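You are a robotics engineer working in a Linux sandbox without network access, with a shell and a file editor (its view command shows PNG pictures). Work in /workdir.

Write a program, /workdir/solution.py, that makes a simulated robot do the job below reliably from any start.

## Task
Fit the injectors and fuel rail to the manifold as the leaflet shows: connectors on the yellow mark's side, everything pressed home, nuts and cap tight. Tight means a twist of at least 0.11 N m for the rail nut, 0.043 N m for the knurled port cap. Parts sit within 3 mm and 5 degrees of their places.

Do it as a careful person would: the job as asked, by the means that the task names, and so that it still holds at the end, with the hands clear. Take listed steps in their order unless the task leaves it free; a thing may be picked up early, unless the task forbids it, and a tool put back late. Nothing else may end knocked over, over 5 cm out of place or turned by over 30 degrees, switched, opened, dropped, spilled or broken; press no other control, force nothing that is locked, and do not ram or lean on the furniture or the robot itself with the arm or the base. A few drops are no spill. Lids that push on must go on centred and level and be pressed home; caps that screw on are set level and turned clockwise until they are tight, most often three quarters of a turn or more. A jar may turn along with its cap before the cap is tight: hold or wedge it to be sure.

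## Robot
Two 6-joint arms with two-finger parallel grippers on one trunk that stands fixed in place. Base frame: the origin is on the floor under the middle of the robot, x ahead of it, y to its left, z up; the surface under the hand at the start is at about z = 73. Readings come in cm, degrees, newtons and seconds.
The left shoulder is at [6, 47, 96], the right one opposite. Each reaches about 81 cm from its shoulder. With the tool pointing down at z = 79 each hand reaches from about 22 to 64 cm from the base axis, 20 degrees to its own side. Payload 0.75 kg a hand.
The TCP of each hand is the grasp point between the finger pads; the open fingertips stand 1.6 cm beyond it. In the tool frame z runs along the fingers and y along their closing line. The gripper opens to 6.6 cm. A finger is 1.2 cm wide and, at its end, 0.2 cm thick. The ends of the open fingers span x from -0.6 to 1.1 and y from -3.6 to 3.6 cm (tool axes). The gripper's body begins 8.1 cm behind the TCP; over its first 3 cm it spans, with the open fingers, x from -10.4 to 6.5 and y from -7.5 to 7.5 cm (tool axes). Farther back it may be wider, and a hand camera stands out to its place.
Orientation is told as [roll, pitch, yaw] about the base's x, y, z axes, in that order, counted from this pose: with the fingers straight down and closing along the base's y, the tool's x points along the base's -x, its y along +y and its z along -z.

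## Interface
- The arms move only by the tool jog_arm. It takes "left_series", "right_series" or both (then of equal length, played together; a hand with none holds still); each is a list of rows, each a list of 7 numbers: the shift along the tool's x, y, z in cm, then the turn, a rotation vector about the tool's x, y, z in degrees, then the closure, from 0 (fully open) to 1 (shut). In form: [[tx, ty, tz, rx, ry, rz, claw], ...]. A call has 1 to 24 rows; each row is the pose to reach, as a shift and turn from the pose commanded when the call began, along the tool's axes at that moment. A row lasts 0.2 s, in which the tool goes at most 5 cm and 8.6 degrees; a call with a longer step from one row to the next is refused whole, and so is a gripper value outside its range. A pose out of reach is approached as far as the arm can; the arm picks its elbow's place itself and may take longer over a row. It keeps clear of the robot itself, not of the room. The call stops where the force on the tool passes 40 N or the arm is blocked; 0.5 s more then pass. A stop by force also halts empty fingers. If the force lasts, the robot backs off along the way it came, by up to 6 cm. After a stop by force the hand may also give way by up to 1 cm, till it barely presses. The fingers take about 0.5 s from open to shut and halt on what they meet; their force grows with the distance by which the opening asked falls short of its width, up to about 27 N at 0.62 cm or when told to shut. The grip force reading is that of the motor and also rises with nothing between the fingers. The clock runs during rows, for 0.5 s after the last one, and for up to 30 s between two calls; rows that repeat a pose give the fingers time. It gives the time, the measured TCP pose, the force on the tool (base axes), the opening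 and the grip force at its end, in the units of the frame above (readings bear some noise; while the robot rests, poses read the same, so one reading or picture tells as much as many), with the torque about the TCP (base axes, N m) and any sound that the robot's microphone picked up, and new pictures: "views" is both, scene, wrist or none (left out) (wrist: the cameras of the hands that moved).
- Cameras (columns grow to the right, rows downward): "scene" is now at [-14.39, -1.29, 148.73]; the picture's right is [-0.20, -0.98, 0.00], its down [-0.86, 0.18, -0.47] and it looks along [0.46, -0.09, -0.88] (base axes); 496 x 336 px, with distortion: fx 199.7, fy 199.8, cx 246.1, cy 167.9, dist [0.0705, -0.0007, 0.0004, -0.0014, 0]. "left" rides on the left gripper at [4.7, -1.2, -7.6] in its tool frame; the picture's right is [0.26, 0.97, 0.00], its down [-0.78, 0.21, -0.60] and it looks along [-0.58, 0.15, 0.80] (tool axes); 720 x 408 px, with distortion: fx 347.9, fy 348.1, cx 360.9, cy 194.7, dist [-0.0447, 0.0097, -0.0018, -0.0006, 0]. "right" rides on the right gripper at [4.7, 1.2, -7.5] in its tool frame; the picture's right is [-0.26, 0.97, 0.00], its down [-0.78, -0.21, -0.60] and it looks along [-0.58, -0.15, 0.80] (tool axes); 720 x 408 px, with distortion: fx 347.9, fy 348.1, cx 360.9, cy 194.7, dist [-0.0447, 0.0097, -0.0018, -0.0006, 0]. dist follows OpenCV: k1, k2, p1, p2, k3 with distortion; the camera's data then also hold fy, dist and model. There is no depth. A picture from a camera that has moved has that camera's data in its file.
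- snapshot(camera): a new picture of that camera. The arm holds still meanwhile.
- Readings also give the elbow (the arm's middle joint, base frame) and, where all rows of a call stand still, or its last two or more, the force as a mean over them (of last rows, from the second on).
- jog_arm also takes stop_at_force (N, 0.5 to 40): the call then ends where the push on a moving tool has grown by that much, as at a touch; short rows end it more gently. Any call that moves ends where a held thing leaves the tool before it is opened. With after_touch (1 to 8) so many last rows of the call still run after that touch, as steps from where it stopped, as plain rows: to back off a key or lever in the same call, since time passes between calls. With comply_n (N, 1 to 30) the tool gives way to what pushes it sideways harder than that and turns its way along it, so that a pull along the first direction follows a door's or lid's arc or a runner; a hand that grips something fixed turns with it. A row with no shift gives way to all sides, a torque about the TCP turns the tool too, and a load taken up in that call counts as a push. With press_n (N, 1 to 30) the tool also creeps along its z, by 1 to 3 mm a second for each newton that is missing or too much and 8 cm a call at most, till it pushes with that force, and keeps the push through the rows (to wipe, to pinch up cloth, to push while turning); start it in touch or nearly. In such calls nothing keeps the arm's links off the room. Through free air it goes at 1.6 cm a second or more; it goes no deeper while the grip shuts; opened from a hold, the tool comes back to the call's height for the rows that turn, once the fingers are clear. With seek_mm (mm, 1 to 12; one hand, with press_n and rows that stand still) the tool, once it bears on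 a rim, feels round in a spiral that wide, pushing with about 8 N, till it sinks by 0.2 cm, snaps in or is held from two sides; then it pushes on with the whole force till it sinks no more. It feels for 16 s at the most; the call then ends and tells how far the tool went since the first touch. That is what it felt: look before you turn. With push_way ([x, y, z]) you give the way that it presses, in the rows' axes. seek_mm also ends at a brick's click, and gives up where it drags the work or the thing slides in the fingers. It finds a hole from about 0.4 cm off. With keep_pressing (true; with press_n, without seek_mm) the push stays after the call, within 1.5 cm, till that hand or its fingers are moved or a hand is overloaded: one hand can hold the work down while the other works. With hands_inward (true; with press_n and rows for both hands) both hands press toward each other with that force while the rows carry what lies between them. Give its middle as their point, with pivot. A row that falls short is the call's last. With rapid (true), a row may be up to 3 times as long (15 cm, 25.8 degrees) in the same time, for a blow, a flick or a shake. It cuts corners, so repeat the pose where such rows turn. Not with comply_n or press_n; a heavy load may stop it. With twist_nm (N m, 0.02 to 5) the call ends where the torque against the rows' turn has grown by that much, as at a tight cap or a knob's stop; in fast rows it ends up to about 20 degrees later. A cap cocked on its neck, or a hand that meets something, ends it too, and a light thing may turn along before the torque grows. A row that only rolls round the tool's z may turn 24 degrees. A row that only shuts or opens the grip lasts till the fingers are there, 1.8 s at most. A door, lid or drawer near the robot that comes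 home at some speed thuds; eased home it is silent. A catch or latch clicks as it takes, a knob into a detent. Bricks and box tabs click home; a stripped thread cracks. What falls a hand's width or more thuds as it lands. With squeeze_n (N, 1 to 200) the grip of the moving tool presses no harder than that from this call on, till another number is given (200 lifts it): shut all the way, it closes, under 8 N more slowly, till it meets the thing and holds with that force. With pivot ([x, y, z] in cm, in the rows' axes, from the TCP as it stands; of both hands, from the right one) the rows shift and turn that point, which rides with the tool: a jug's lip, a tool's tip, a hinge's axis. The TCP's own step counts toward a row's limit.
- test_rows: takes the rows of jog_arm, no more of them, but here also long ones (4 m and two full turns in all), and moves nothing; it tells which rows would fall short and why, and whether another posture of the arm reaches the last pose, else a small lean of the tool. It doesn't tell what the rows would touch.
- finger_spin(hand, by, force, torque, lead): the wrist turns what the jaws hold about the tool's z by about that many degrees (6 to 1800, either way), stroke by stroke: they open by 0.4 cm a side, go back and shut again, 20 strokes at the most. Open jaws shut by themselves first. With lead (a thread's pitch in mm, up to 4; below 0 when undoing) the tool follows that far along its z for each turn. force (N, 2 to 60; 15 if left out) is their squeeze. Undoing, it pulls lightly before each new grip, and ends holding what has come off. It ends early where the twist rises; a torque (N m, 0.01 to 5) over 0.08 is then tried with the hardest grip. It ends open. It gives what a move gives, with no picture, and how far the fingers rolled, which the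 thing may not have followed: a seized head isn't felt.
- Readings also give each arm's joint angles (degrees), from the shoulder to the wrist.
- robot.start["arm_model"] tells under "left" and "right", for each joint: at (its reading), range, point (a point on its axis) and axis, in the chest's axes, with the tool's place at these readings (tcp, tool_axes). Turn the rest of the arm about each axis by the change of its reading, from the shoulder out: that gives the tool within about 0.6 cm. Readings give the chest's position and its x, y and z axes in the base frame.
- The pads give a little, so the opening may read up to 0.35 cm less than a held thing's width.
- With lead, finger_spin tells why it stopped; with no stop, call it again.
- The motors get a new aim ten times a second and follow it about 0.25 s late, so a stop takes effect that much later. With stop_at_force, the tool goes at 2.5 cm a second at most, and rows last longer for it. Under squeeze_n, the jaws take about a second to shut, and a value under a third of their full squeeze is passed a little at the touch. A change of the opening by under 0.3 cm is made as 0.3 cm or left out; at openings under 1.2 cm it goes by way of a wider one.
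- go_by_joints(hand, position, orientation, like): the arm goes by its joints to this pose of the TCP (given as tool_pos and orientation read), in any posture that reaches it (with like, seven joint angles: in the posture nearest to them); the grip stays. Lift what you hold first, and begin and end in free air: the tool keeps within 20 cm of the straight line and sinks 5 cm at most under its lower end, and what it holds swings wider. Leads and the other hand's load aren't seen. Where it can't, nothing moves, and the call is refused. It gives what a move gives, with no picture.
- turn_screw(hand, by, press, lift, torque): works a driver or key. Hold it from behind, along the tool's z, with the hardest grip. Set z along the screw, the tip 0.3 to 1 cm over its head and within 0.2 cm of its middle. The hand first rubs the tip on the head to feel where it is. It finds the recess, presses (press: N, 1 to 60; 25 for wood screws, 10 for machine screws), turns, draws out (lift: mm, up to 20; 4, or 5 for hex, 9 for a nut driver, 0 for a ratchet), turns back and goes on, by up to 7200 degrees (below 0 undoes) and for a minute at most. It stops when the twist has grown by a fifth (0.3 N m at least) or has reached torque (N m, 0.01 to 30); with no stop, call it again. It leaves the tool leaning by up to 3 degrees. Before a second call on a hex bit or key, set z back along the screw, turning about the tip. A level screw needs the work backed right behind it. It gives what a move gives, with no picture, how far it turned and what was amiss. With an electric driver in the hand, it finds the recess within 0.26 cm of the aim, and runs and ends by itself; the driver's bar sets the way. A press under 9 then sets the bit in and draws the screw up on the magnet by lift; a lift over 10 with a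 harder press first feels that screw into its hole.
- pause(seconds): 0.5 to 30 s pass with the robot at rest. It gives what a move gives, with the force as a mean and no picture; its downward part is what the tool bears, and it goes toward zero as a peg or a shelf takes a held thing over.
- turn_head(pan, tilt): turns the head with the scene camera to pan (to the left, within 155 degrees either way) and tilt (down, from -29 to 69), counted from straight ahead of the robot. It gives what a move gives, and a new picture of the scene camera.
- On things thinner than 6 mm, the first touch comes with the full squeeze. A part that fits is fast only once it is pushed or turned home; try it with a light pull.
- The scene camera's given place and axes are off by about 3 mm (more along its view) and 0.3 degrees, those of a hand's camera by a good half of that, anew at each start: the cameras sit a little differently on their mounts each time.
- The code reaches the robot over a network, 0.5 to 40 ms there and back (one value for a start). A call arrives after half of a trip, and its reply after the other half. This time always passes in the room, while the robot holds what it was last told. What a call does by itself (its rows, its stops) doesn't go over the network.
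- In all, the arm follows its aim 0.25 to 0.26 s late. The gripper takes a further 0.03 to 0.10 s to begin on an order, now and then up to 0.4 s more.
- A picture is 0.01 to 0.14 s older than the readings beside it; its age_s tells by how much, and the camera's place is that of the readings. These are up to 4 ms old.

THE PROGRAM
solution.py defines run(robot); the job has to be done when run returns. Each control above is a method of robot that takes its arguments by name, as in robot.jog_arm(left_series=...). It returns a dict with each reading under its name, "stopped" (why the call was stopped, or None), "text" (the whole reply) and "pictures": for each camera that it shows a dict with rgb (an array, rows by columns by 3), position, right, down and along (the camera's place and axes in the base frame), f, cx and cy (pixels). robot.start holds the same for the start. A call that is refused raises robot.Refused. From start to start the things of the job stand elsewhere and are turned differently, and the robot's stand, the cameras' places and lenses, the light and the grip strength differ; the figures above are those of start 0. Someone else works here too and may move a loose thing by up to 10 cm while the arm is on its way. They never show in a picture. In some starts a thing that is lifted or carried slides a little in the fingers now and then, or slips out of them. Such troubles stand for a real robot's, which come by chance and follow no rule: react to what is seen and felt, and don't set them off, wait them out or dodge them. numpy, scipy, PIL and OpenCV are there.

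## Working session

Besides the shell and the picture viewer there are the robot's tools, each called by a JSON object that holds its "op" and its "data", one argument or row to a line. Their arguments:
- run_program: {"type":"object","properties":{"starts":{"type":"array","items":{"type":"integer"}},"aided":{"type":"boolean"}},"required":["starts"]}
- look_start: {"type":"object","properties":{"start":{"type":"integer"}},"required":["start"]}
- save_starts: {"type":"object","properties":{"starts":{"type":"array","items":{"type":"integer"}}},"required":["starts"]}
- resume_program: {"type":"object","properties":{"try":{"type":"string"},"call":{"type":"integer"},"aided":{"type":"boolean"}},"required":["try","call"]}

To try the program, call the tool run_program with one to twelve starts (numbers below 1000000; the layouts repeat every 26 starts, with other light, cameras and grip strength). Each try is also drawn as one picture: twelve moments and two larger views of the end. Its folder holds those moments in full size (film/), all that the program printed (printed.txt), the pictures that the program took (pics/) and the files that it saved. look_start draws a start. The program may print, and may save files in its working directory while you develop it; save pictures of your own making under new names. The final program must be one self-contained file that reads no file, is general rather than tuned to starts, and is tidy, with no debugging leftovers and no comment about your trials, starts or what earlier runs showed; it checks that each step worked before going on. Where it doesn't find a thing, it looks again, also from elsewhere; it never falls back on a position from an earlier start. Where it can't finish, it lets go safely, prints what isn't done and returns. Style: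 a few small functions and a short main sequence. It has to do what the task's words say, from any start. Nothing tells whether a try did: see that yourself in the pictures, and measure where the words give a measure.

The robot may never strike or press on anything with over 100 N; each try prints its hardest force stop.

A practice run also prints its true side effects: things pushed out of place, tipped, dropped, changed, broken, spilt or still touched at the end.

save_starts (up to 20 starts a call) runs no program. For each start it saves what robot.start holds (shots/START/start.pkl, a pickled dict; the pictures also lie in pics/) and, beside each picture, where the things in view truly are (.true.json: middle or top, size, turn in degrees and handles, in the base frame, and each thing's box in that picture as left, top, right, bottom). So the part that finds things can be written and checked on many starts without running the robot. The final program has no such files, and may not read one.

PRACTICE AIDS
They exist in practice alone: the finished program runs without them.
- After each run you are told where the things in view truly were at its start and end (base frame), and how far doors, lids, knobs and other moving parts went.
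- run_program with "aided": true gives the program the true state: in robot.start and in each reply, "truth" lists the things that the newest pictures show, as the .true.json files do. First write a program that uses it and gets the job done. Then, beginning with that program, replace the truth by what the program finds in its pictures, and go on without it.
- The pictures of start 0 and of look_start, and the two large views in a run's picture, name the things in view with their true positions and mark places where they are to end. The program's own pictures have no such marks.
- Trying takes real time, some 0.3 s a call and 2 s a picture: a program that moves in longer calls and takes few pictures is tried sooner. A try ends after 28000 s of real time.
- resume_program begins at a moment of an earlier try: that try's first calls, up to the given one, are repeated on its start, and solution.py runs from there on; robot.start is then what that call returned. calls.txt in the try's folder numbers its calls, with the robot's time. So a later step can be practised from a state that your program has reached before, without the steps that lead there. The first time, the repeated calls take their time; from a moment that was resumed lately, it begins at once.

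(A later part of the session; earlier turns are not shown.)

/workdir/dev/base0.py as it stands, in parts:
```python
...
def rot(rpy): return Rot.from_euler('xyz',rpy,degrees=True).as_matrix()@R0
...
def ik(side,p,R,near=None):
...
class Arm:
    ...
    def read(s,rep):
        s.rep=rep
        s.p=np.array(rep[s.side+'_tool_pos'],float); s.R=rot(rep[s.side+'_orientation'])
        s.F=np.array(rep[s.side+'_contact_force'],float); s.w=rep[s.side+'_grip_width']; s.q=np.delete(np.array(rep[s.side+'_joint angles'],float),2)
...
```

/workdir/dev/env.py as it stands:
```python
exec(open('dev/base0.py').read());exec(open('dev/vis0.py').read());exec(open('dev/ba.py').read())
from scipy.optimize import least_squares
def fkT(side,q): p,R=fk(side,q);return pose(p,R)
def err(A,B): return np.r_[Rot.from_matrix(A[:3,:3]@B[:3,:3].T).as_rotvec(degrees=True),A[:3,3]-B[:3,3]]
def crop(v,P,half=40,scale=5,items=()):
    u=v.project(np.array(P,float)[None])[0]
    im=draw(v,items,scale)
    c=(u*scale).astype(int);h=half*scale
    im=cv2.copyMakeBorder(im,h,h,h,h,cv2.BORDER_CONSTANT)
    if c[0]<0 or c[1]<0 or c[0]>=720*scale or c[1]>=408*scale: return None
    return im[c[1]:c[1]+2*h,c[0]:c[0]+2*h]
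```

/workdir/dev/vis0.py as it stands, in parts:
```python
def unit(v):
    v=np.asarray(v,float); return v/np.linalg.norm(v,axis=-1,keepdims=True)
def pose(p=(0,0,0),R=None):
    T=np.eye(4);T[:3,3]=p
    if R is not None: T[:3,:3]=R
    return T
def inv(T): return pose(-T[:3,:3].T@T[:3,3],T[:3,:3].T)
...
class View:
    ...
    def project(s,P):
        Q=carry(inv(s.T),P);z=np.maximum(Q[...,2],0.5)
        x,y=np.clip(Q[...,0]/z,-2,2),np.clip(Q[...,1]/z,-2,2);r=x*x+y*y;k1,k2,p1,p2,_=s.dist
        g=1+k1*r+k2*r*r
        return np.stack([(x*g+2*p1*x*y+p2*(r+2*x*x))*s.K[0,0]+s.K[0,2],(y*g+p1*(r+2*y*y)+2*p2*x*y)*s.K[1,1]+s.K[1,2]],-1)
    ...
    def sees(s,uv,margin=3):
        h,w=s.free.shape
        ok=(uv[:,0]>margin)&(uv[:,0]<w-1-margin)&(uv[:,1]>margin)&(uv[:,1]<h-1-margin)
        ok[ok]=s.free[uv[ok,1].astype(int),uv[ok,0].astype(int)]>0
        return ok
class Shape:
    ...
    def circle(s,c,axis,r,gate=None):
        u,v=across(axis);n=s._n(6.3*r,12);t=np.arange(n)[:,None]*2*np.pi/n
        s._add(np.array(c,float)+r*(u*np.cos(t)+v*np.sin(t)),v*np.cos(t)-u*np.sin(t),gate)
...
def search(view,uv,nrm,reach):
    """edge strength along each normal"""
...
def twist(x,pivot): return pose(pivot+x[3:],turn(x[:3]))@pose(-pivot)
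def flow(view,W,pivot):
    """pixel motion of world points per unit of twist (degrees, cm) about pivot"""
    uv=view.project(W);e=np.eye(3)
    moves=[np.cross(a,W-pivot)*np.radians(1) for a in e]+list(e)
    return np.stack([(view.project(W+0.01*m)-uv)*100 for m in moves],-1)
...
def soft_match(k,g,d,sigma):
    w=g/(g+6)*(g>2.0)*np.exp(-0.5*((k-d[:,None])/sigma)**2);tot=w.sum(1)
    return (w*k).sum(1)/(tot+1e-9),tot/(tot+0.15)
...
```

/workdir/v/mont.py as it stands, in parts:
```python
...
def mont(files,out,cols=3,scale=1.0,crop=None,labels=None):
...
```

View /workdir/v/a.png

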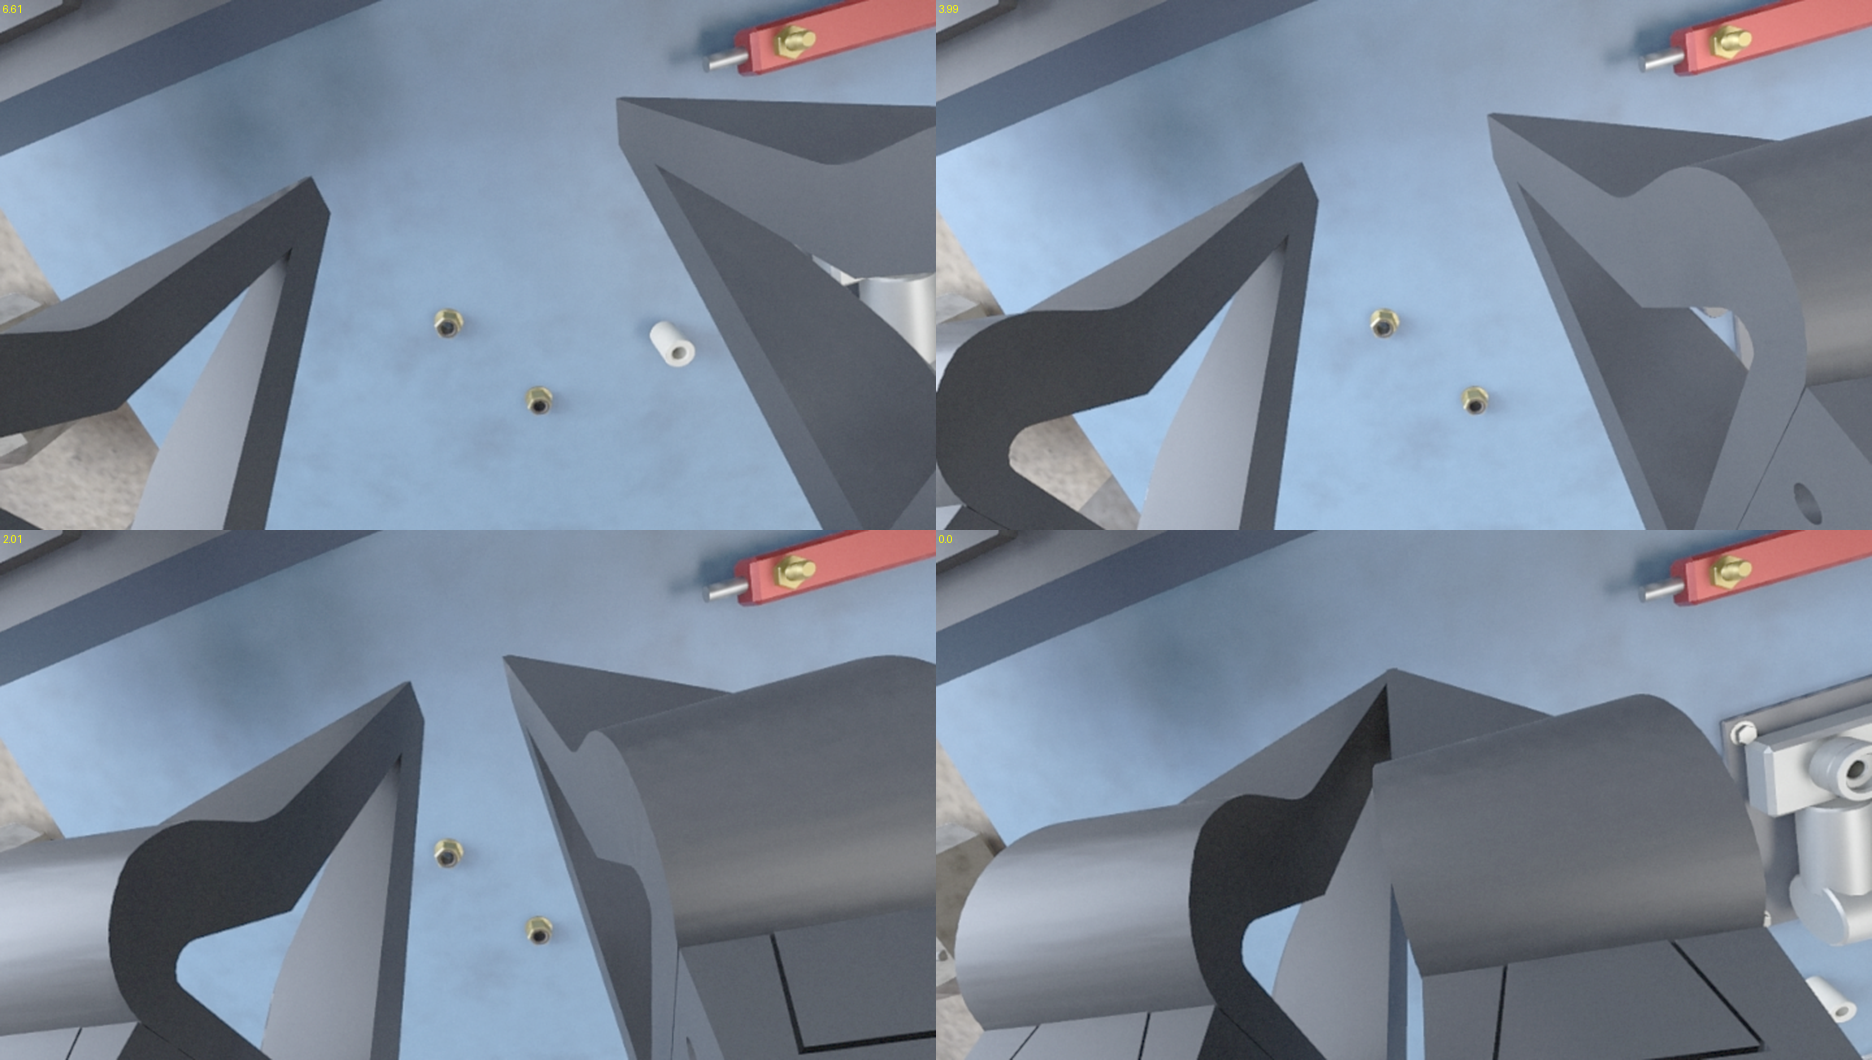

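View /workdir/runs/006_start43/film.png

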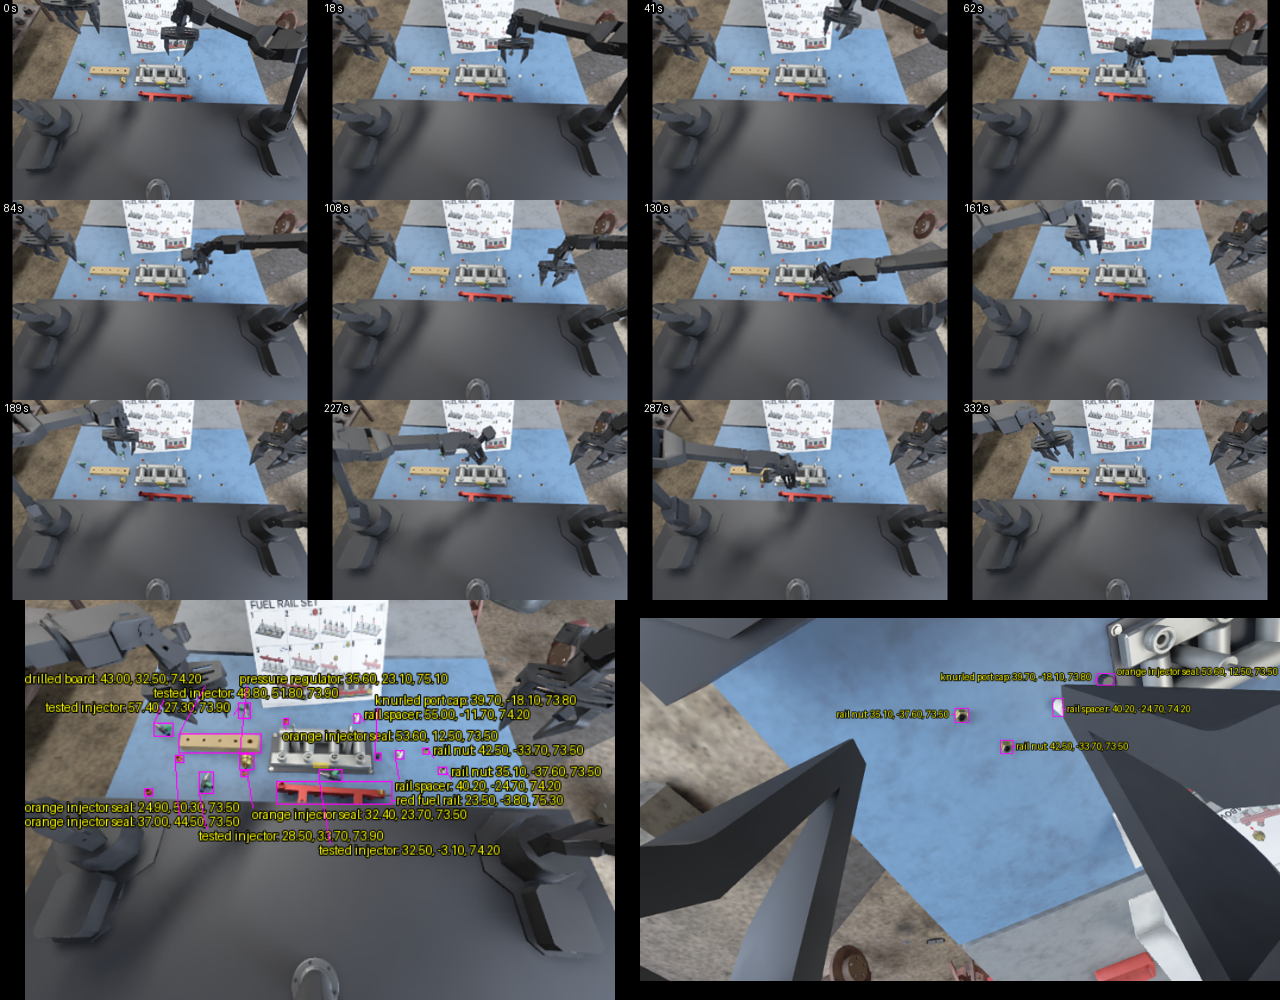

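```bash
cd /workdir && cat > dev/t15.py <<'E'
exec(open('dev/env.py').read())
# views in the tool frame
V=[]
def tv(r,side,grp):
    v=View(r['pictures'][side],side,r[side+'_grip_width']);tool=pose(r[side+'_tool_pos'],rot(r[side+'_orientation']))
    v.T=inv(tool)@v.T;v.T0=v.T.copy();v.grp=(grp,side);v.soft=cv2.GaussianBlur(((v.rgb/255.)**.6*255).astype(np.float32),(0,0),.8);return v
for run in('006_start17','006_start43'):
    L=pickle.load(open(f'runs/{run}/log.pkl','rb'))
    for i in(62,63,64,65,66,69,148,149,150,151,152,155,77): V.append(tv(L[i],L[i]['side'],run))
for s in range(26):
    r=pickle.load(open(f'shots/{s}/start.pkl','rb'))
    for side in('left','right'): V.append(tv(r,side,s))
print(np.mean([v.T[:3,3] for v in V if v.side=='right'],0),np.std([v.T[:3,3] for v in V if v.side=='right'],0))
FP=dict(ax=1.15,az=1.52,bx=0.16,bz=1.52,dx=-1.1,cx=2.5,ey=2.3,ex=2.5,ty=0.15,gap=0)
def lines(p,w):
    P=[];D=[]
    for s in(1,-1):
        y=w/2+p['gap']
        A,B=np.array([p['ax'],s*y,p['az']]),np.array([p['bx'],s*y,p['bz']])
        for a,b,t0,t1,n in((A,B,.15,.85,10),(B,[p['dx'],s*y,-5],.03,.7,20),(A,[p['cx'],s*y,-4.5],.1,.8,14),(A+[0,s*p['ty'],0],[p['ex'],s*(y+p['ey']),-4.5],.03,.6,20)):
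            a,b=np.array(a),np.array(b);t=np.linspace(t0,t1,n)[:,None];P.append(a+t*(b-a));D.append(np.tile(unit(b-a),(n,1)))
    return np.concatenate(P),np.concatenate(D)
groups=sorted({v.grp for v in V},key=str);X={g:np.zeros(6) for g in groups};keys=list(FP);p=dict(FP)
for reach in(14,10,8,6,4,3,3):
  B_=[]
  for v in V:
    v.T=inv(twist(X[v.grp],v.T0[:3,3]))@v.T0
    P,D=lines(p,v.width);uv=v.project(P);n=unit(v.project(P+.01*D)-uv)[:,::-1]*[1,-1];ok=v.sees(uv)
    k,g=search(v,uv[ok],n[ok],reach)
    A=np.einsum('ni,nij->nj',n[ok],flow(v,P[ok],v.T0[:3,3]))
    B=np.stack([((v.project(lines({**p,q:p[q]+.01},v.width)[0])-uv)*n).sum(1)[ok]*100 for q in keys],1)
    B_.append((v,k,g,A,B))
  dp=np.zeros(len(keys));dx={g:np.zeros(6) for g in groups};pri=np.diag(1/np.array([.17]*3+[.17]*3)**2)
  for s in np.geomspace(reach/2,max(reach/5,.6),5):
    H=np.eye(len(keys))*4;r=-4*np.array([p[q]-FP[q] for q in keys]);keep={};qs=[]
    for grp in groups:
        bb=[b for b in B_ if b[0].grp==grp];K,G,A,B=[np.concatenate([b[i] for b in bb]) for i in(1,2,3,4)]
        t,w=soft_match(K,G,A@dx[grp]+B@dp,s);qs.append(w.mean());w=w/(4*s*s)
        Hi=np.linalg.inv(A.T*w@A+pri);Hab=A.T*w@B;ra=A.T*w@t-pri@X[grp]
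        H+=B.T*w@B-Hab.T@Hi@Hab;r+=B.T*w@t-Hab.T@Hi@ra;keep[grp]=(Hi,Hab,ra)
    dp=np.linalg.solve(H,r)
    for grp,(Hi,Hab,ra) in keep.items(): dx[grp]=Hi@(ra-Hab@dp)
  for q,d in zip(keys,dp): p[q]+=d
  for g in groups: X[g]+=dx[g]
  print(reach,np.round(np.mean(qs),2),{k:round(float(x),2) for k,x in p.items()})
print(np.round(qs,2));XX=np.array(list(X.values()));print(XX.mean(0),XX.std(0))
for g in groups:
    if isinstance(g[0],str) or g[0]==17: print(g,X[g])
ims=[]
for v in (V[1],V[3],V[5],V[40]):
    v.T=inv(twist(X[v.grp],v.T0[:3,3]))@v.T0
    im=cv2.resize(v.soft.astype(np.uint8),None,fx=2,fy=2)
    for u in v.project(lines(p,v.width)[0]): cv2.circle(im,tuple(((u+.5)*2-.5).round().astype(int)),1,(0,255,0),-1)
    ims.append(im[100:600,200:1200])
mont(ims,'v/a.png',2,.9)
E
time python3 dev/t15.py
```

```text
[ 4.68  1.27 -7.49] [0.01 0.02 0.02]
14 0.7 {'ax': 0.89, 'az': 1.91, 'bx': -0.23, 'bz': 2.01, 'dx': -1.39, 'cx': 2.41, 'ey': 2.69, 'ex': 2.23, 'ty': -0.06, 'gap': 0.1}
10 0.74 {'ax': 0.8, 'az': 2.05, 'bx': -0.28, 'bz': 2.09, 'dx': -1.51, 'cx': 2.33, 'ey': 2.36, 'ex': 2.24, 'ty': -0.04, 'gap': 0.13}
8 0.73 {'ax': 0.77, 'az': 2.05, 'bx': -0.28, 'bz': 2.08, 'dx': -1.53, 'cx': 2.32, 'ey': 2.24, 'ex': 2.27, 'ty': 0.01, 'gap': 0.14}
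6 0.69 {'ax': 0.77, 'az': 2.03, 'bx': -0.26, 'bz': 2.05, 'dx': -1.55, 'cx': 2.32, 'ey': 2.2, 'ex': 2.28, 'ty': 0.05, 'gap': 0.13}
4 0.63 {'ax': 0.79, 'az': 1.99, 'bx': -0.23, 'bz': 2.0, 'dx': -1.61, 'cx': 2.29, 'ey': 2.28, 'ex': 2.26, 'ty': 0.06, 'gap': 0.12}
3 0.61 {'ax': 0.8, 'az': 1.95, 'bx': -0.22, 'bz': 1.96, 'dx': -1.65, 'cx': 2.28, 'ey': 2.43, 'ex': 2.21, 'ty': 0.07, 'gap': 0.1}
3 0.61 {'ax': 0.83, 'az': 1.89, 'bx': -0.19, 'bz': 1.9, 'dx': -1.62, 'cx': 2.28, 'ey': 2.51, 'ex': 2.2, 'ty': 0.08, 'gap': 0.08}
[0.46 0.5  0.46 0.51 0.64 0.64 0.68 0.27 0.66 0.67 0.65 0.66 0.67 0.28 0.64 0.65 0.67 0.58 0.64 0.66 0.69 0.61 0.65 0.66 0.64 0.68 0.65 0.69 0.68 0.67 0.67
 0.58 0.65 0.23 0.64 0.33 0.63 0.65 0.64 0.65 0.68 0.65 0.64 0.66 0.65 0.59 0.69 0.68 0.66 0.65 0.31 0.64 0.64 0.67 0.69 0.68]
[ 0.02 -0.    0.01 -0.    0.02  0.  ] [0.16 0.09 0.12 0.14 0.09 0.18]
('006_start17', 'left') [-0.01 -0.18  0.19 -0.04  0.12  0.26]
('006_start17', 'right') [ 0.07 -0.05  0.    0.    0.15  0.  ]
('006_start43', 'left') [ 0.04 -0.21  0.02  0.07 -0.11  0.07]
('006_start43', 'right') [ 0.28 -0.06 -0.09  0.3   0.04 -0.15]
(17, 'left') [-0.17  0.03  0.1  -0.06  0.1   0.26]
(17, 'right') [ 0.09  0.09 -0.04 -0.    0.13  0.02]
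real	0m4.411s
user	0m3.303s
sys	0m0.761s
```

View /workdir/v/a.png

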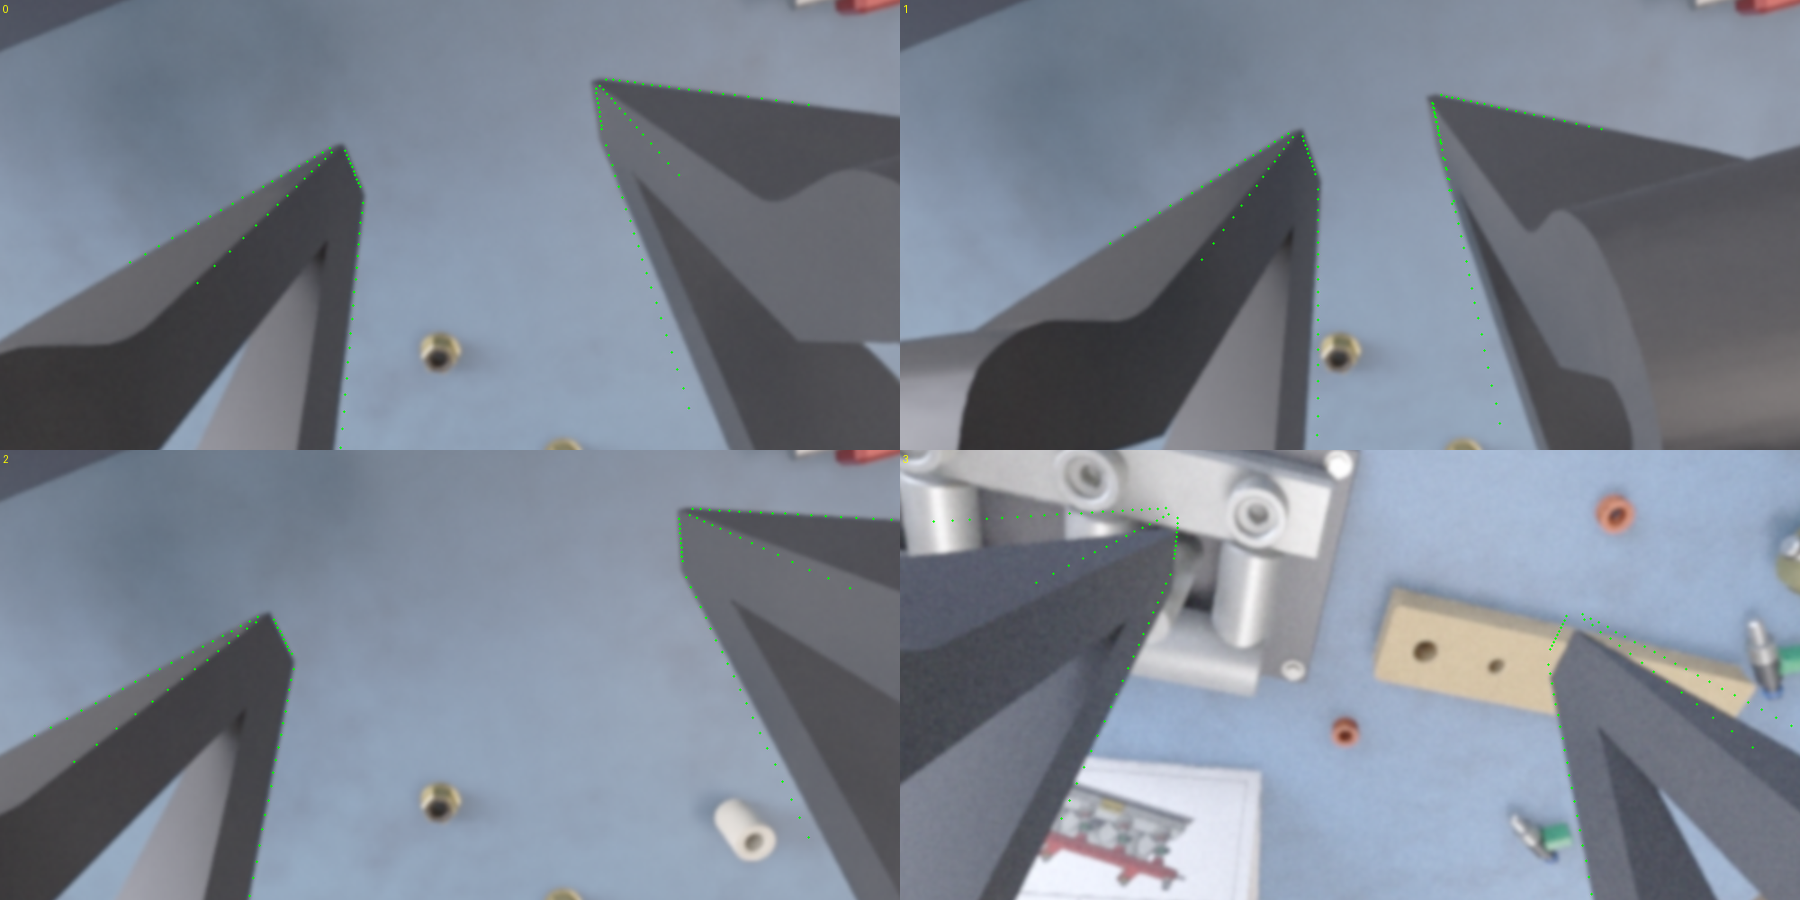

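```bash
cd /workdir && python3 - <<'E'
s=open('dev/t15.py').read()
s=s.replace("ty=0.15,gap=0)","ty=0.15,gap=0,dy=0.25,cy=0.25,by=0)")
s=s.replace("np.array([p['bx'],s*y,p['bz']])","np.array([p['bx'],s*(y+p['by']),p['bz']])").replace("[p['dx'],s*y,-5]","[p['dx'],s*(y+p['dy']),-5]").replace("[p['cx'],s*y,-4.5]","[p['cx'],s*(y+p['cy']),-4.5]")
s=s.replace("for reach in(14,10,8,6,4,3,3):","for reach in(24,20,14,10,8,6,4,4,3,3,3,3,3,3):")
s=s.replace("print(reach,","if reach==3:print(reach,")
open('dev/t15.py','w').write(s)
E
time python3 dev/t15.py
```

```text
[ 4.68  1.27 -7.49] [0.01 0.02 0.02]
3 0.81 {'ax': 0.87, 'az': 1.78, 'bx': -0.12, 'bz': 1.66, 'dx': -2.54, 'cx': 2.09, 'ey': 2.92, 'ex': 2.07, 'ty': 0.01, 'gap': 0.04, 'dy': 0.63, 'cy': 2.85, 'by': -0.04}
3 0.81 {'ax': 0.87, 'az': 1.78, 'bx': -0.12, 'bz': 1.66, 'dx': -2.54, 'cx': 2.09, 'ey': 2.92, 'ex': 2.07, 'ty': 0.01, 'gap': 0.04, 'dy': 0.63, 'cy': 2.85, 'by': -0.04}
3 0.81 {'ax': 0.87, 'az': 1.78, 'bx': -0.12, 'bz': 1.66, 'dx': -2.54, 'cx': 2.09, 'ey': 2.92, 'ex': 2.07, 'ty': 0.01, 'gap': 0.04, 'dy': 0.63, 'cy': 2.85, 'by': -0.04}
3 0.81 {'ax': 0.87, 'az': 1.78, 'bx': -0.12, 'bz': 1.66, 'dx': -2.54, 'cx': 2.09, 'ey': 2.92, 'ex': 2.07, 'ty': 0.01, 'gap': 0.04, 'dy': 0.63, 'cy': 2.85, 'by': -0.04}
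3 0.81 {'ax': 0.87, 'az': 1.78, 'bx': -0.12, 'bz': 1.66, 'dx': -2.54, 'cx': 2.09, 'ey': 2.91, 'ex': 2.07, 'ty': 0.01, 'gap': 0.04, 'dy': 0.63, 'cy': 2.85, 'by': -0.04}
3 0.81 {'ax': 0.87, 'az': 1.78, 'bx': -0.12, 'bz': 1.66, 'dx': -2.54, 'cx': 2.09, 'ey': 2.92, 'ex': 2.07, 'ty': 0.01, 'gap': 0.04, 'dy': 0.63, 'cy': 2.85, 'by': -0.04}
[0.75 0.81 0.76 0.81 0.82 0.82 0.82 0.68 0.81 0.83 0.82 0.8  0.82 0.81 0.82 0.8  0.79 0.79 0.8  0.83 0.81 0.83 0.81 0.82 0.78 0.82 0.82 0.83 0.81 0.84 0.82
 0.8  0.81 0.82 0.81 0.82 0.8  0.81 0.79 0.84 0.83 0.81 0.81 0.83 0.82 0.81 0.83 0.81 0.78 0.81 0.8  0.81 0.81 0.8  0.82 0.83]
[ 0.03 -0.   -0.01 -0.01  0.02  0.  ] [0.08 0.06 0.16 0.16 0.09 0.18]
('006_start17', 'left') [ 0.07  0.08  0.19 -0.03  0.12  0.21]
('006_start17', 'right') [-0.06  0.17 -0.02 -0.    0.13 -0.01]
('006_start43', 'left') [ 0.25 -0.04  0.    0.08 -0.09  0.04]
('006_start43', 'right') [ 0.01 -0.03 -0.14  0.33 -0.   -0.19]
(17, 'left') [-0.01  0.04  0.06 -0.03  0.11  0.24]
(17, 'right') [-0.07  0.08 -0.01  0.03  0.12  0.  ]
real	0m6.391s
user	0m6.046s
sys	0m0.452s
```

View /workdir/v/a.png

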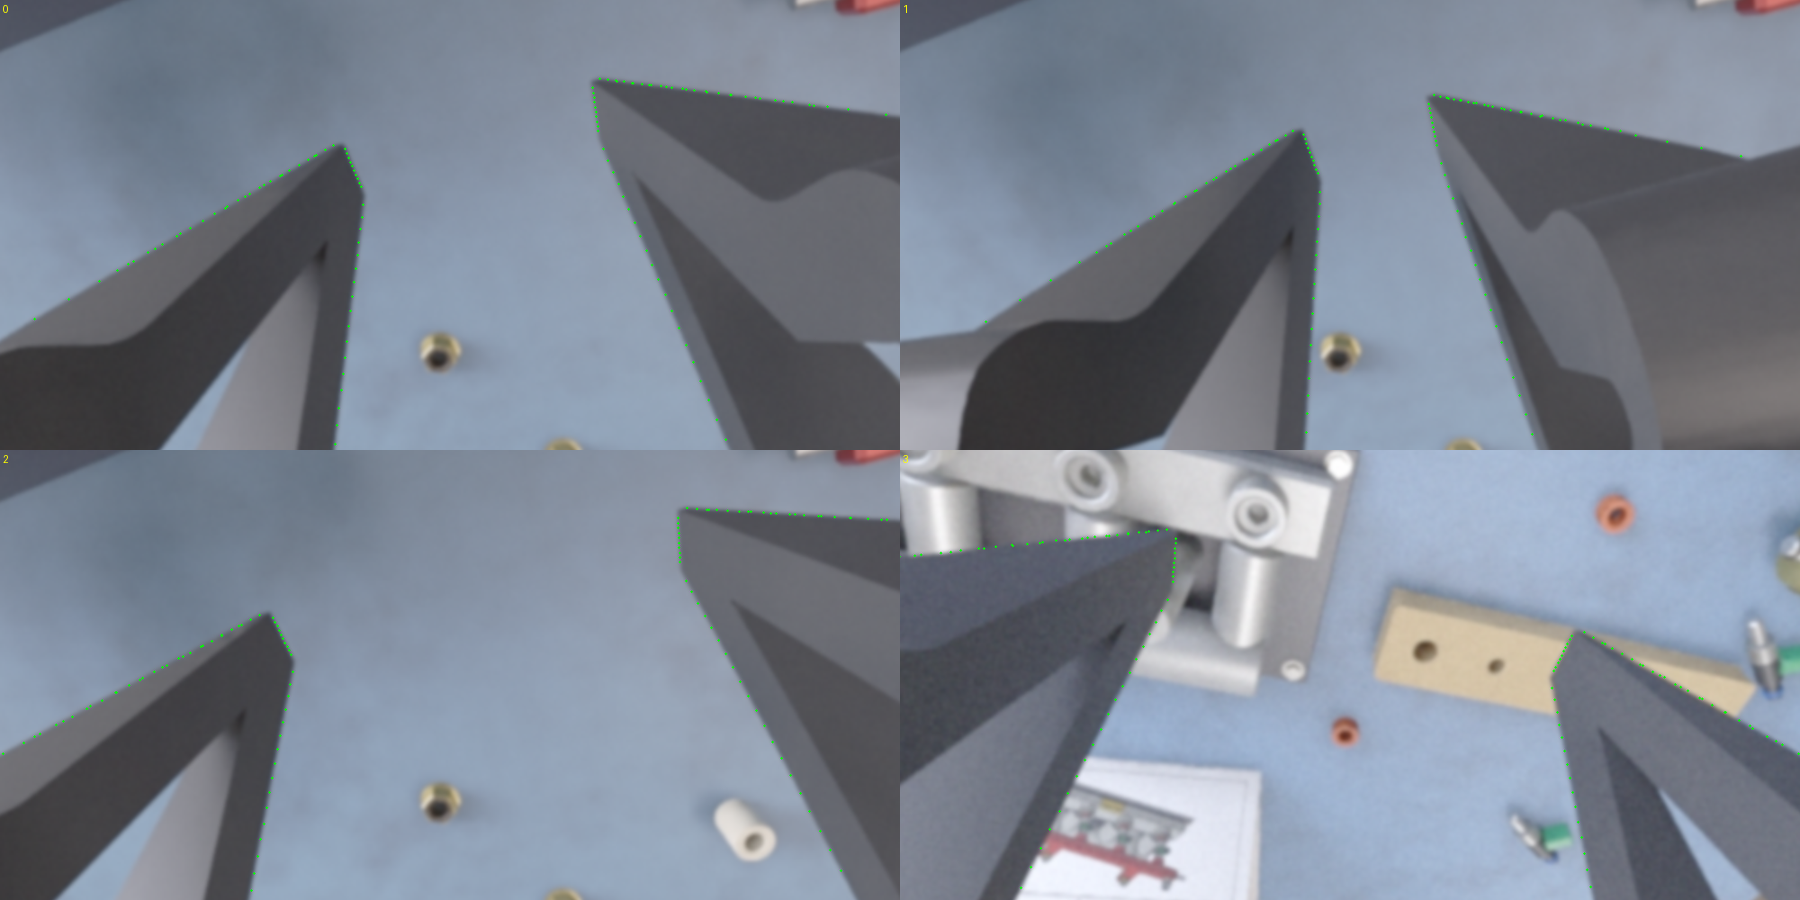

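```bash
cd /workdir && cat > dev/t16.py <<'E'
exec(open('dev/env.py').read())
for run in('006_start17','006_start43'):
    L=pickle.load(open(f'runs/{run}/log.pkl','rb'))
    for side in('right','left'):
        R=[r for r in L if r and r['side']==side]
        Q=np.array([ik(side,r[side+'_tool_pos'],rot(r[side+'_orientation']),r['qc']) for r in R]);C=np.array([r['qc'] for r in R])
        E=(C-Q)[1:];dQ=np.diff(Q,axis=0);dC=np.diff(C,axis=0)
        print(run,side)
        for j in range(6):
            o=[]
            for lo,hi in((.08,.5),(.5,3),(3,200)):
                for s in(1,-1):
                    m=(s*dQ[:,j]>lo)&(s*dQ[:,j]<hi);o.append('%5.2f±%.2f(%2d)'%(np.median(E[m,j]),1.5*np.median(abs(E[m,j]-np.median(E[m,j]))),m.sum()) if m.any() else ' '*14)
            print(j+1,*o)
        if run=='006_start17' and side=='right':
            for k in range(24): print(dC[k,:3],dQ[k,:3],E[k,:3],R[k+1][side+'_contact_force'])
E
python3 dev/t16.py
```

```text
006_start17 right
1  0.12±0.15( 6) -0.11±0.07( 5)  0.13±0.13( 8)  0.11±0.37( 7)  0.12±0.21(17) -0.00±0.24(22)
2  0.70±0.26( 7) -0.40±0.24( 3)  0.67±0.10(10) -0.67±0.10( 3)  0.77±0.14(16) -0.66±0.20(16)
3 -0.00±0.17( 5) -0.44±0.07( 7)  0.26±0.55( 7) -0.62±0.17( 9)  0.21±0.16(18) -0.57±0.43(20)
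4 -0.14±0.21( 7) -0.21±0.05( 5) -0.03±0.28(10) -0.37±0.15(10)  0.10±0.43(17) -0.14±0.24(16)
5  0.33±0.18( 7)  0.06±0.13( 8)  0.31±0.13( 6)  0.02±0.16(14)  0.33±0.36(17) -0.07±0.21(17)
6  0.14±0.22( 5)  0.11±0.18(11)  0.09±0.08( 6) -0.02±0.26( 3)  0.15±0.34(17) -0.19±0.81(24)
[ 0.39  0.28 -0.21] [0.28 0.04 0.14] [ 0.1  -0.52 -0.  ] [9.5, 11.8, 3.3]
[-2.33 -0.22 -1.25] [-2.35 -0.17 -0.62] [ 0.12 -0.56 -0.62] [1.2, -0.1, -5.2]
[1.79 4.07 0.03] [ 1.98  2.77 -0.21] [-0.07  0.74 -0.38] [-4.0, -4.6, 1.2]
[ 0.09  0.01 -0.07] [0.02 0.   0.01] [ 0.    0.75 -0.47] [-4.3, -4.2, 0.9]
[-0.3  -0.06 -0.05] [-0.19  0.07  0.03] [-0.11  0.61 -0.54] [-9.2, -9.7, -4.3]
[-0.65 -0.13  0.78] [-0.62  0.01  0.13] [-0.14  0.47  0.11] [2.2, 2.5, 4.8]
[4.13 1.34 0.86] [3.89 1.11 0.97] [0.1 0.7 0. ] [1.7, 0.7, 2.8]
[0.18 0.13 0.04] [ 0.07 -0.07  0.16] [ 0.21  0.9  -0.13] [1.1, 0.8, 2.8]
[-0.39  0.12  0.13] [0.   0.29 0.03] [-0.18  0.72 -0.03] [-0.9, -1.5, 3.6]
[-0.44 -1.17  1.74] [-0.61  0.03  1.45] [-0.01 -0.47  0.26] [7.7, 10.6, 0.2]
[3.1  2.75 0.59] [3.03 1.49 0.59] [0.06 0.79 0.26] [1.3, 0.7, 3.9]
[ 0.1  -0.06  0.18] [-0.03 -0.05  0.36] [0.19 0.77 0.08] [1.4, 1.3, 4.8]
[0.01 0.6  0.06] [ 0.21  0.72 -0.08] [-0.01  0.65  0.21] [0.1, 0.5, 4.5]
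[-1.28  0.63  0.58] [-1.14  0.37  0.9 ] [-0.14  0.91 -0.1 ] [0.8, 1.5, 4.4]
[-3.48  1.55 -3.32] [-3.76  1.8  -3.01] [ 0.14  0.66 -0.41] [-7.6, -9.7, -1.6]
[ 0.02 -0.06 -0.13] [ 0.02 -0.01 -0.16] [ 0.14  0.61 -0.39] [-8.2, -9.7, -2.9]
[-0.05 -0.32  0.26] [ 0.01  0.04 -0.07] [ 0.09  0.25 -0.06] [-0.5, 0.2, 0.7]
[-2.25  0.39 -0.58] [-2.27  0.01 -0.24] [ 0.11  0.62 -0.4 ] [-8.9, -9.3, -1.9]
[ 2.35 -6.23  4.13] [ 2.31 -4.92  3.64] [ 0.14 -0.68  0.09] [9.0, 10.7, -0.7]
[0.08 0.08 0.01] [0. 0. 0.] [ 0.22 -0.6   0.1 ] [10.0, 10.3, -0.3]
[-0.43  0.08 -0.17] [-0.14 -0.03  0.03] [-0.07 -0.49 -0.1 ] [4.1, 5.2, -1.9]
[ 0.36  1.32 -0.01] [ 0.15 -0.   -0.  ] [ 0.14  0.83 -0.11] [-2.2, -2.4, 0.9]
[-8.01  2.11 -1.09] [-7.94  2.26 -0.55] [ 0.06  0.68 -0.65] [-8.6, -7.2, -1.2]
[ 0.03 -0.04 -0.19] [ 0.02  0.13 -0.5 ] [ 0.08  0.51 -0.34] [-9.8, -8.3, -3.0]
006_start17 left
1  0.98±1.09( 3) -0.15±0.07( 8)  0.10±0.11(12) -0.07±0.09( 5)  0.01±0.26(19) -0.04±0.32(26)
2  0.20±0.21(11) -0.20±1.46( 5)  0.62±0.56( 9)  1.66±4.07( 2)  0.36±0.40(22) -0.97±0.50(19)
3  0.27±0.33( 6) -0.06±0.13( 7)  0.20±0.44( 5) -0.50±0.37(12)  0.41±0.37(20) -0.38±0.47(23)
4  0.19±0.24(14)  0.07±0.15(11)  0.23±0.16(11)  0.02±0.77(10)  0.42±2.79(20)  0.12±0.55(16)
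5 -0.12±0.22(11) -0.27±0.14( 6)  0.34±0.74(11) -0.08±0.54( 6)  0.24±0.74(21) -0.42±0.31(21)
6  0.07±0.13( 7) -0.06±0.12(12)  0.08±0.16( 5) -0.28±0.06( 5) -0.20±0.93(19) -0.53±0.93(28)
006_start43 right
1  0.20±0.16( 6) -0.13±0.00( 2)  0.14±0.09( 8) -0.01±0.15( 9)  0.06±0.19(16) -0.03±0.28(21)
2  0.64±0.24(11) -0.01±0.76( 3)  0.56±0.20( 8) -0.63±0.16( 3)  0.47±0.24(17) -0.75±0.32(16)
3  0.19±0.24( 5) -0.37±0.06( 7)  0.39±0.56( 6) -0.39±0.20( 7)  0.46±0.58(18) -0.23±0.42(20)
4  0.03±0.05( 3) -0.12±0.03( 5) -0.04±0.24( 9) -0.32±0.23( 9) -0.01±0.50(17) -0.11±0.51(16)
5  0.06±0.15( 6) -0.12±0.18(12)  0.17±0.31( 7) -0.09±0.54(10)  0.06±0.34(17) -0.28±0.43(18)
6  0.06±0.14( 5) -0.04±0.10(11)  0.10±0.05( 6) -0.24±0.15( 3)  0.07±0.60(17) -0.40±0.79(24)
006_start43 left
1  0.27±0.61( 7) -0.12±0.03( 5)  0.14±0.20(11) -0.09±0.13( 6)  0.02±0.38(18) -0.05±0.31(25)
2  0.00±0.32( 7) -1.16±0.06( 3)  0.28±0.25(10)  1.57±4.10( 2)  0.34±0.47(22) -1.13±0.54(19)
3  0.38±0.18( 9) -0.22±0.31( 9) -0.32±1.05( 3) -0.29±0.33(11)  0.40±0.25(20) -0.48±0.71(24)
4  0.27±0.23(10)  0.06±0.32(10)  0.39±0.22(10)  0.06±0.35( 7)  0.42±2.44(20)  0.24±0.29(17)
5 -0.00±0.14( 9) -0.21±0.11( 6)  0.09±0.32(12) -0.06±0.72( 5)  0.11±0.57(20) -0.45±0.39(21)
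6  0.03±0.26( 9) -0.10±0.13(11)  0.16±0.12( 4) -0.04±0.15( 3) -0.30±0.87(19) -0.55±0.93(28)
```

```bash
cd /workdir && cat > dev/t17.py <<'E'
exec(open('dev/env.py').read())
L=pickle.load(open(f'runs/006_start17/log.pkl','rb'));side='right'
R=[r for r in L if r and r['side']==side]
Q=np.array([ik(side,r[side+'_tool_pos'],rot(r[side+'_orientation']),r['qc']) for r in R]);C=np.array([r['qc'] for r in R])
J=np.array([np.delete(r[side+'_joint angles'],2) for r in R])
print((Q-J)[:40].std(0),(Q-J)[:40].mean(0))
for k in range(1,40): print(k,k%2,C[k]-C[k-1],J[k]-J[k-1],C[k]-J[k],np.array(R[k][side+'_tool_pos'])-R[k]['cmd'][0],R[k]['clock'])
print([ (r['left_tool_pos'],r['left_joint angles']) for r in R[:6]])
E
python3 dev/t17.py
```

```text
[0.03 0.05 0.05 0.04 0.05 0.04] [ 0.01 -0.02  0.   -0.04 -0.02  0.06]
1 1 [ 0.39  0.28 -0.21 -0.38 -0.19  0.01] [ 0.3  0.   0.2 -0.3 -0.6 -0.1] [ 0.12 -0.47 -0.08 -0.17  0.03  0.06] [ 0.05  0.04 -0.39] 4.5
2 0 [-2.33 -0.22 -1.25 -0.73 -0.54 -0.32] [-2.4 -0.1 -0.7 -0.5 -0.5 -0.3] [ 0.19 -0.59 -0.63 -0.4  -0.01  0.05] [-0.14 -0.11 -0.76] 5.2
3 1 [ 1.79  4.07  0.03  4.65 -2.29  0.78] [ 2.   2.7 -0.1  4.3 -2.3  0.9] [-0.02  0.78 -0.5  -0.05 -0.   -0.07] [-0.2  -0.12  0.38] 6.4
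4 0 [ 0.09  0.01 -0.07 -0.09 -0.05  0.02] [0.  0.  0.  0.1 0.  0. ] [ 0.07  0.79 -0.57 -0.24 -0.05 -0.05] [-0.21 -0.17  0.34] 7.1
5 1 [-0.3  -0.06 -0.05  0.16  0.06  0.11] [-0.1  0.2 -0.2  0.   0.  -0.2] [-0.13  0.53 -0.42 -0.08  0.02  0.26] [-0.21 -0.09  0.19] 8.3
6 0 [-0.65 -0.13  0.78  1.49 -1.26  1.51] [-0.7  0.   0.2  1.3 -1.1  1.6] [-0.09  0.4   0.16  0.11 -0.14  0.17] [-0.04  0.02  0.42] 9.1
7 1 [ 4.13  1.34  0.86 -3.5   5.85  4.4 ] [ 3.9  1.1  1.  -3.2  5.3  4.4] [ 0.15  0.64  0.02 -0.19  0.4   0.17] [0.08 0.09 0.5 ] 10.4
8 0 [ 0.18  0.13  0.04 -0.12 -0.    0.07] [0.1 0.  0.1 0.  0.  0.1] [ 0.23  0.78 -0.04 -0.31  0.4   0.13] [0.09 0.01 0.59] 11.2
9 1 [-0.39  0.12  0.13  0.21 -0.36 -0.2 ] [0.  0.2 0.1 0.  0.  0. ] [-0.16  0.69 -0.01 -0.1   0.05 -0.07] [-0.13  0.08  0.52] 12.3
10 0 [-0.44 -1.17  1.74 -0.5   0.33 -0.26] [-0.6  0.   1.5 -0.4  0.1 -0.5] [ 0.   -0.48  0.23 -0.19  0.28  0.17] [ 0.06  0.21 -0.23] 13.1
11 1 [ 3.1   2.75  0.59 -7.21 -1.28 -1.44] [ 3.   1.5  0.5 -7.1 -0.9 -1.3] [ 0.1   0.77  0.31 -0.31 -0.11  0.04] [0.03 0.07 0.69] 14.5
12 0 [ 0.1  -0.06  0.18 -0.13 -0.07  0.09] [ 0.   0.   0.4  0.  -0.2  0. ] [ 0.2   0.71  0.1  -0.44  0.03  0.13] [0.03 0.04 0.58] 15.2
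13 1 [ 0.01  0.6   0.06 -0.19 -0.11 -0.33] [ 0.2  0.6  0.  -0.6 -0.2 -0.1] [ 0.02  0.71  0.15 -0.03  0.11 -0.1 ] [0.07 0.1  0.57] 16.4
14 0 [-1.28  0.63  0.58  1.29 -0.75  1.69] [-1.1  0.5  0.8  1.2 -0.8  1.4] [-0.16  0.84 -0.07  0.07  0.16  0.19] [-0.03  0.08  0.61] 17.1
15 1 [-3.48  1.55 -3.32  0.31  0.42 -0.4 ] [-3.8  1.8 -3.   0.4  0.5 -0.1] [ 0.16  0.59 -0.38 -0.02  0.08 -0.11] [-0.   -0.18  0.3 ] 18.3
16 0 [ 0.02 -0.06 -0.13 -0.14  0.05  0.1 ] [ 0.   0.  -0.1  0.   0.2  0. ] [ 0.17  0.54 -0.42 -0.16 -0.07 -0.01] [-0.06 -0.17  0.28] 19.1
17 1 [-0.05 -0.32  0.26 -0.38 -0.21  0.19] [ 0.   0.  -0.1 -0.3 -0.2  0.1] [ 0.12  0.21 -0.05 -0.25 -0.08  0.08] [-0.02 -0.02  0.16] 20.2
18 0 [-2.25  0.39 -0.58  0.11 -0.08  0.2 ] [-2.2 -0.1 -0.2  0.1 -0.1 -0.1] [ 0.07  0.7  -0.43 -0.24 -0.06  0.38] [-0.14 -0.18  0.29] 21.0
19 1 [ 2.35 -6.23  4.13  4.75  2.11 -0.04] [ 2.3 -4.8  3.6  4.5  1.7  0.1] [ 0.12 -0.73  0.1   0.01  0.35  0.23] [ 0.23  0.07 -0.47] 22.3
20 0 [ 0.08  0.08  0.01 -0.14 -0.01 -0.08] [0. 0. 0. 0. 0. 0.] [ 0.2  -0.64  0.1  -0.13  0.34  0.16] [ 0.23  0.07 -0.4 ] 23.1
21 1 [-0.43  0.08 -0.17 -0.31 -0.31  0.08] [-0.2  0.   0.   0.   0.  -0.1] [-0.03 -0.56 -0.07 -0.44  0.02  0.34] [-0.13  0.11 -0.4 ] 24.2
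22 0 [ 0.36  1.32 -0.01  1.04  1.4   1.15] [0.2 0.  0.  0.6 1.1 1. ] [ 0.13  0.76 -0.08 -0.    0.33  0.49] [ 0.13 -0.04  0.52] 25.0
23 1 [-8.01  2.11 -1.09  1.17 -0.9  -2.95] [-7.9  2.1 -0.5  1.2 -0.7 -2.7] [ 0.02  0.77 -0.67 -0.03  0.13  0.24] [-0.17 -0.19  0.19] 26.4
24 0 [ 0.03 -0.04 -0.19 -0.01 -0.08  0.11] [ 0.   0.2 -0.5  0.1  0.   0. ] [ 0.05  0.53 -0.36 -0.14  0.05  0.35] [-0.08 -0.12  0.22] 27.1
25 1 [-0.09  0.03 -0.25 -0.15 -0.   -0.45] [-0.1  0.1 -0.1  0.1  0.  -0.1] [ 0.06  0.45 -0.52 -0.39  0.04  0.  ] [-0.24 -0.07  0.13] 28.3
26 0 [ 0.3  -0.11 -1.19 -2.4   0.51 -0.3 ] [ 0.1  0.  -1.1 -2.3  0.1 -0.4] [ 0.27  0.35 -0.6  -0.49  0.46  0.11] [-0.05 -0.13 -0.05] 29.1
27 1 [ 1.38 -3.28  4.7   0.45 -1.52 -6.76] [ 1.4 -2.3  4.   0.2 -1.2 -6.8] [ 0.24 -0.63  0.1  -0.25  0.14  0.14] [ 0.13  0.02 -0.39] 30.4
28 0 [0.16 0.09 0.11 0.   0.09 0.04] [ 0.1 -0.1  0.3  0.1 -0.2 -0.2] [ 0.31 -0.44 -0.1  -0.34  0.43  0.38] [ 0.14 -0.04 -0.38] 31.2
29 1 [ 0.18 -0.05 -0.44  0.31 -0.58 -0.07] [ 0.3  0.  -0.1  0.1 -0.2  0. ] [ 0.19 -0.49 -0.44 -0.13  0.05  0.31] [-0.07 -0.19 -0.56] 32.3
30 0 [-0.2  -1.04  0.61 -0.2  -0.44  0.52] [ 0.  -0.8  0.   0.  -0.3  0.3] [-0.01 -0.73  0.18 -0.33 -0.09  0.53] [-0.04  0.12 -0.44] 33.1
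31 1 [ 0.78  3.73 -2.18 -1.11 -6.39 -3.09] [ 0.6  2.4 -1.5 -1.  -6.4 -2.4] [ 0.16  0.6  -0.51 -0.44 -0.08 -0.16] [-0.21 -0.15  0.21] 34.3
32 0 [ 0.11 -0.01 -0.03  0.16 -0.13 -0.06] [ 0.   0.1 -0.1  0.1 -0.2 -0.4] [ 0.27  0.5  -0.44 -0.37 -0.    0.18] [-0.11 -0.21  0.18] 35.0
33 1 [-0.14  0.18 -0.2  -0.18 -0.48  0.22] [ 0.   0.2 -0.2 -0.2 -0.2  0.1] [ 0.13  0.47 -0.44 -0.36 -0.29  0.3 ] [-0.21 -0.18  0.19] 36.2
34 0 [ 0.81 -0.48  0.16 -1.29 -0.47  1.38] [ 0.8  0.   0.  -1.2 -0.7  1.5] [ 0.14 -0.   -0.27 -0.45 -0.06  0.18] [-0.12 -0.07 -0.09] 36.9
35 1 [ 1.84  4.78 -4.48  3.27  2.59  3.31] [ 2.   3.9 -3.7  2.8  1.9  3.2] [-0.02  0.88 -1.05  0.02  0.63  0.29] [-0.14 -0.17  0.22] 38.1
36 0 [-0.   -0.06 -0.09  0.31 -0.01 -0.2 ] [ 0.   0.  -0.3  0.4  0.2  0. ] [-0.03  0.82 -0.83 -0.08  0.43  0.09] [-0.15 -0.15  0.23] 38.9
37 1 [-0.19  0.2  -0.15  0.41  0.3  -0.05] [-0.2  0.3 -0.3  0.6  0.4 -0.3] [-0.02  0.73 -0.68 -0.27  0.33  0.34] [-0.18 -0.07  0.23] 40.0
38 0 [-0.47 -1.   -0.7  -1.47  1.2   1.59] [-0.4  0.  -0.7 -1.4  1.3  1.8] [-0.09 -0.28 -0.68 -0.34  0.23  0.13] [-0.31 -0.   -0.57] 40.8
39 1 [-2.92 -7.66 -4.71 -2.62 -8.18 -4.14] [-3.2 -7.2 -4.8 -2.2 -7.7 -4.2] [ 0.19 -0.73 -0.6  -0.76 -0.25  0.19] [-0.2  -0.06 -0.98] 42.4
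[([24.99, 37.92, 104.93], [25.2, -28.1, 0.0, 118.8, 0.3, 89.4, 25.0]), ([24.99, 37.92, 104.93], [25.2, -28.1, 0.0, 118.8, 0.3, 89.4, 25.0]), ([24.99, 37.92, 104.93], [25.2, -28.1, 0.0, 118.8, 0.3, 89.4, 25.0]), ([24.99, 37.92, 104.93], [25.2, -28.1, 0.0, 118.8, 0.3, 89.4, 25.0]), ([24.99, 37.92, 104.93], [25.2, -28.1, 0.0, 118.8, 0.3, 89.4, 25.0]), ([24.99, 37.92, 104.93], [25.2, -28.1, 0.0, 118.8, 0.3, 89.4, 25.0])]
```

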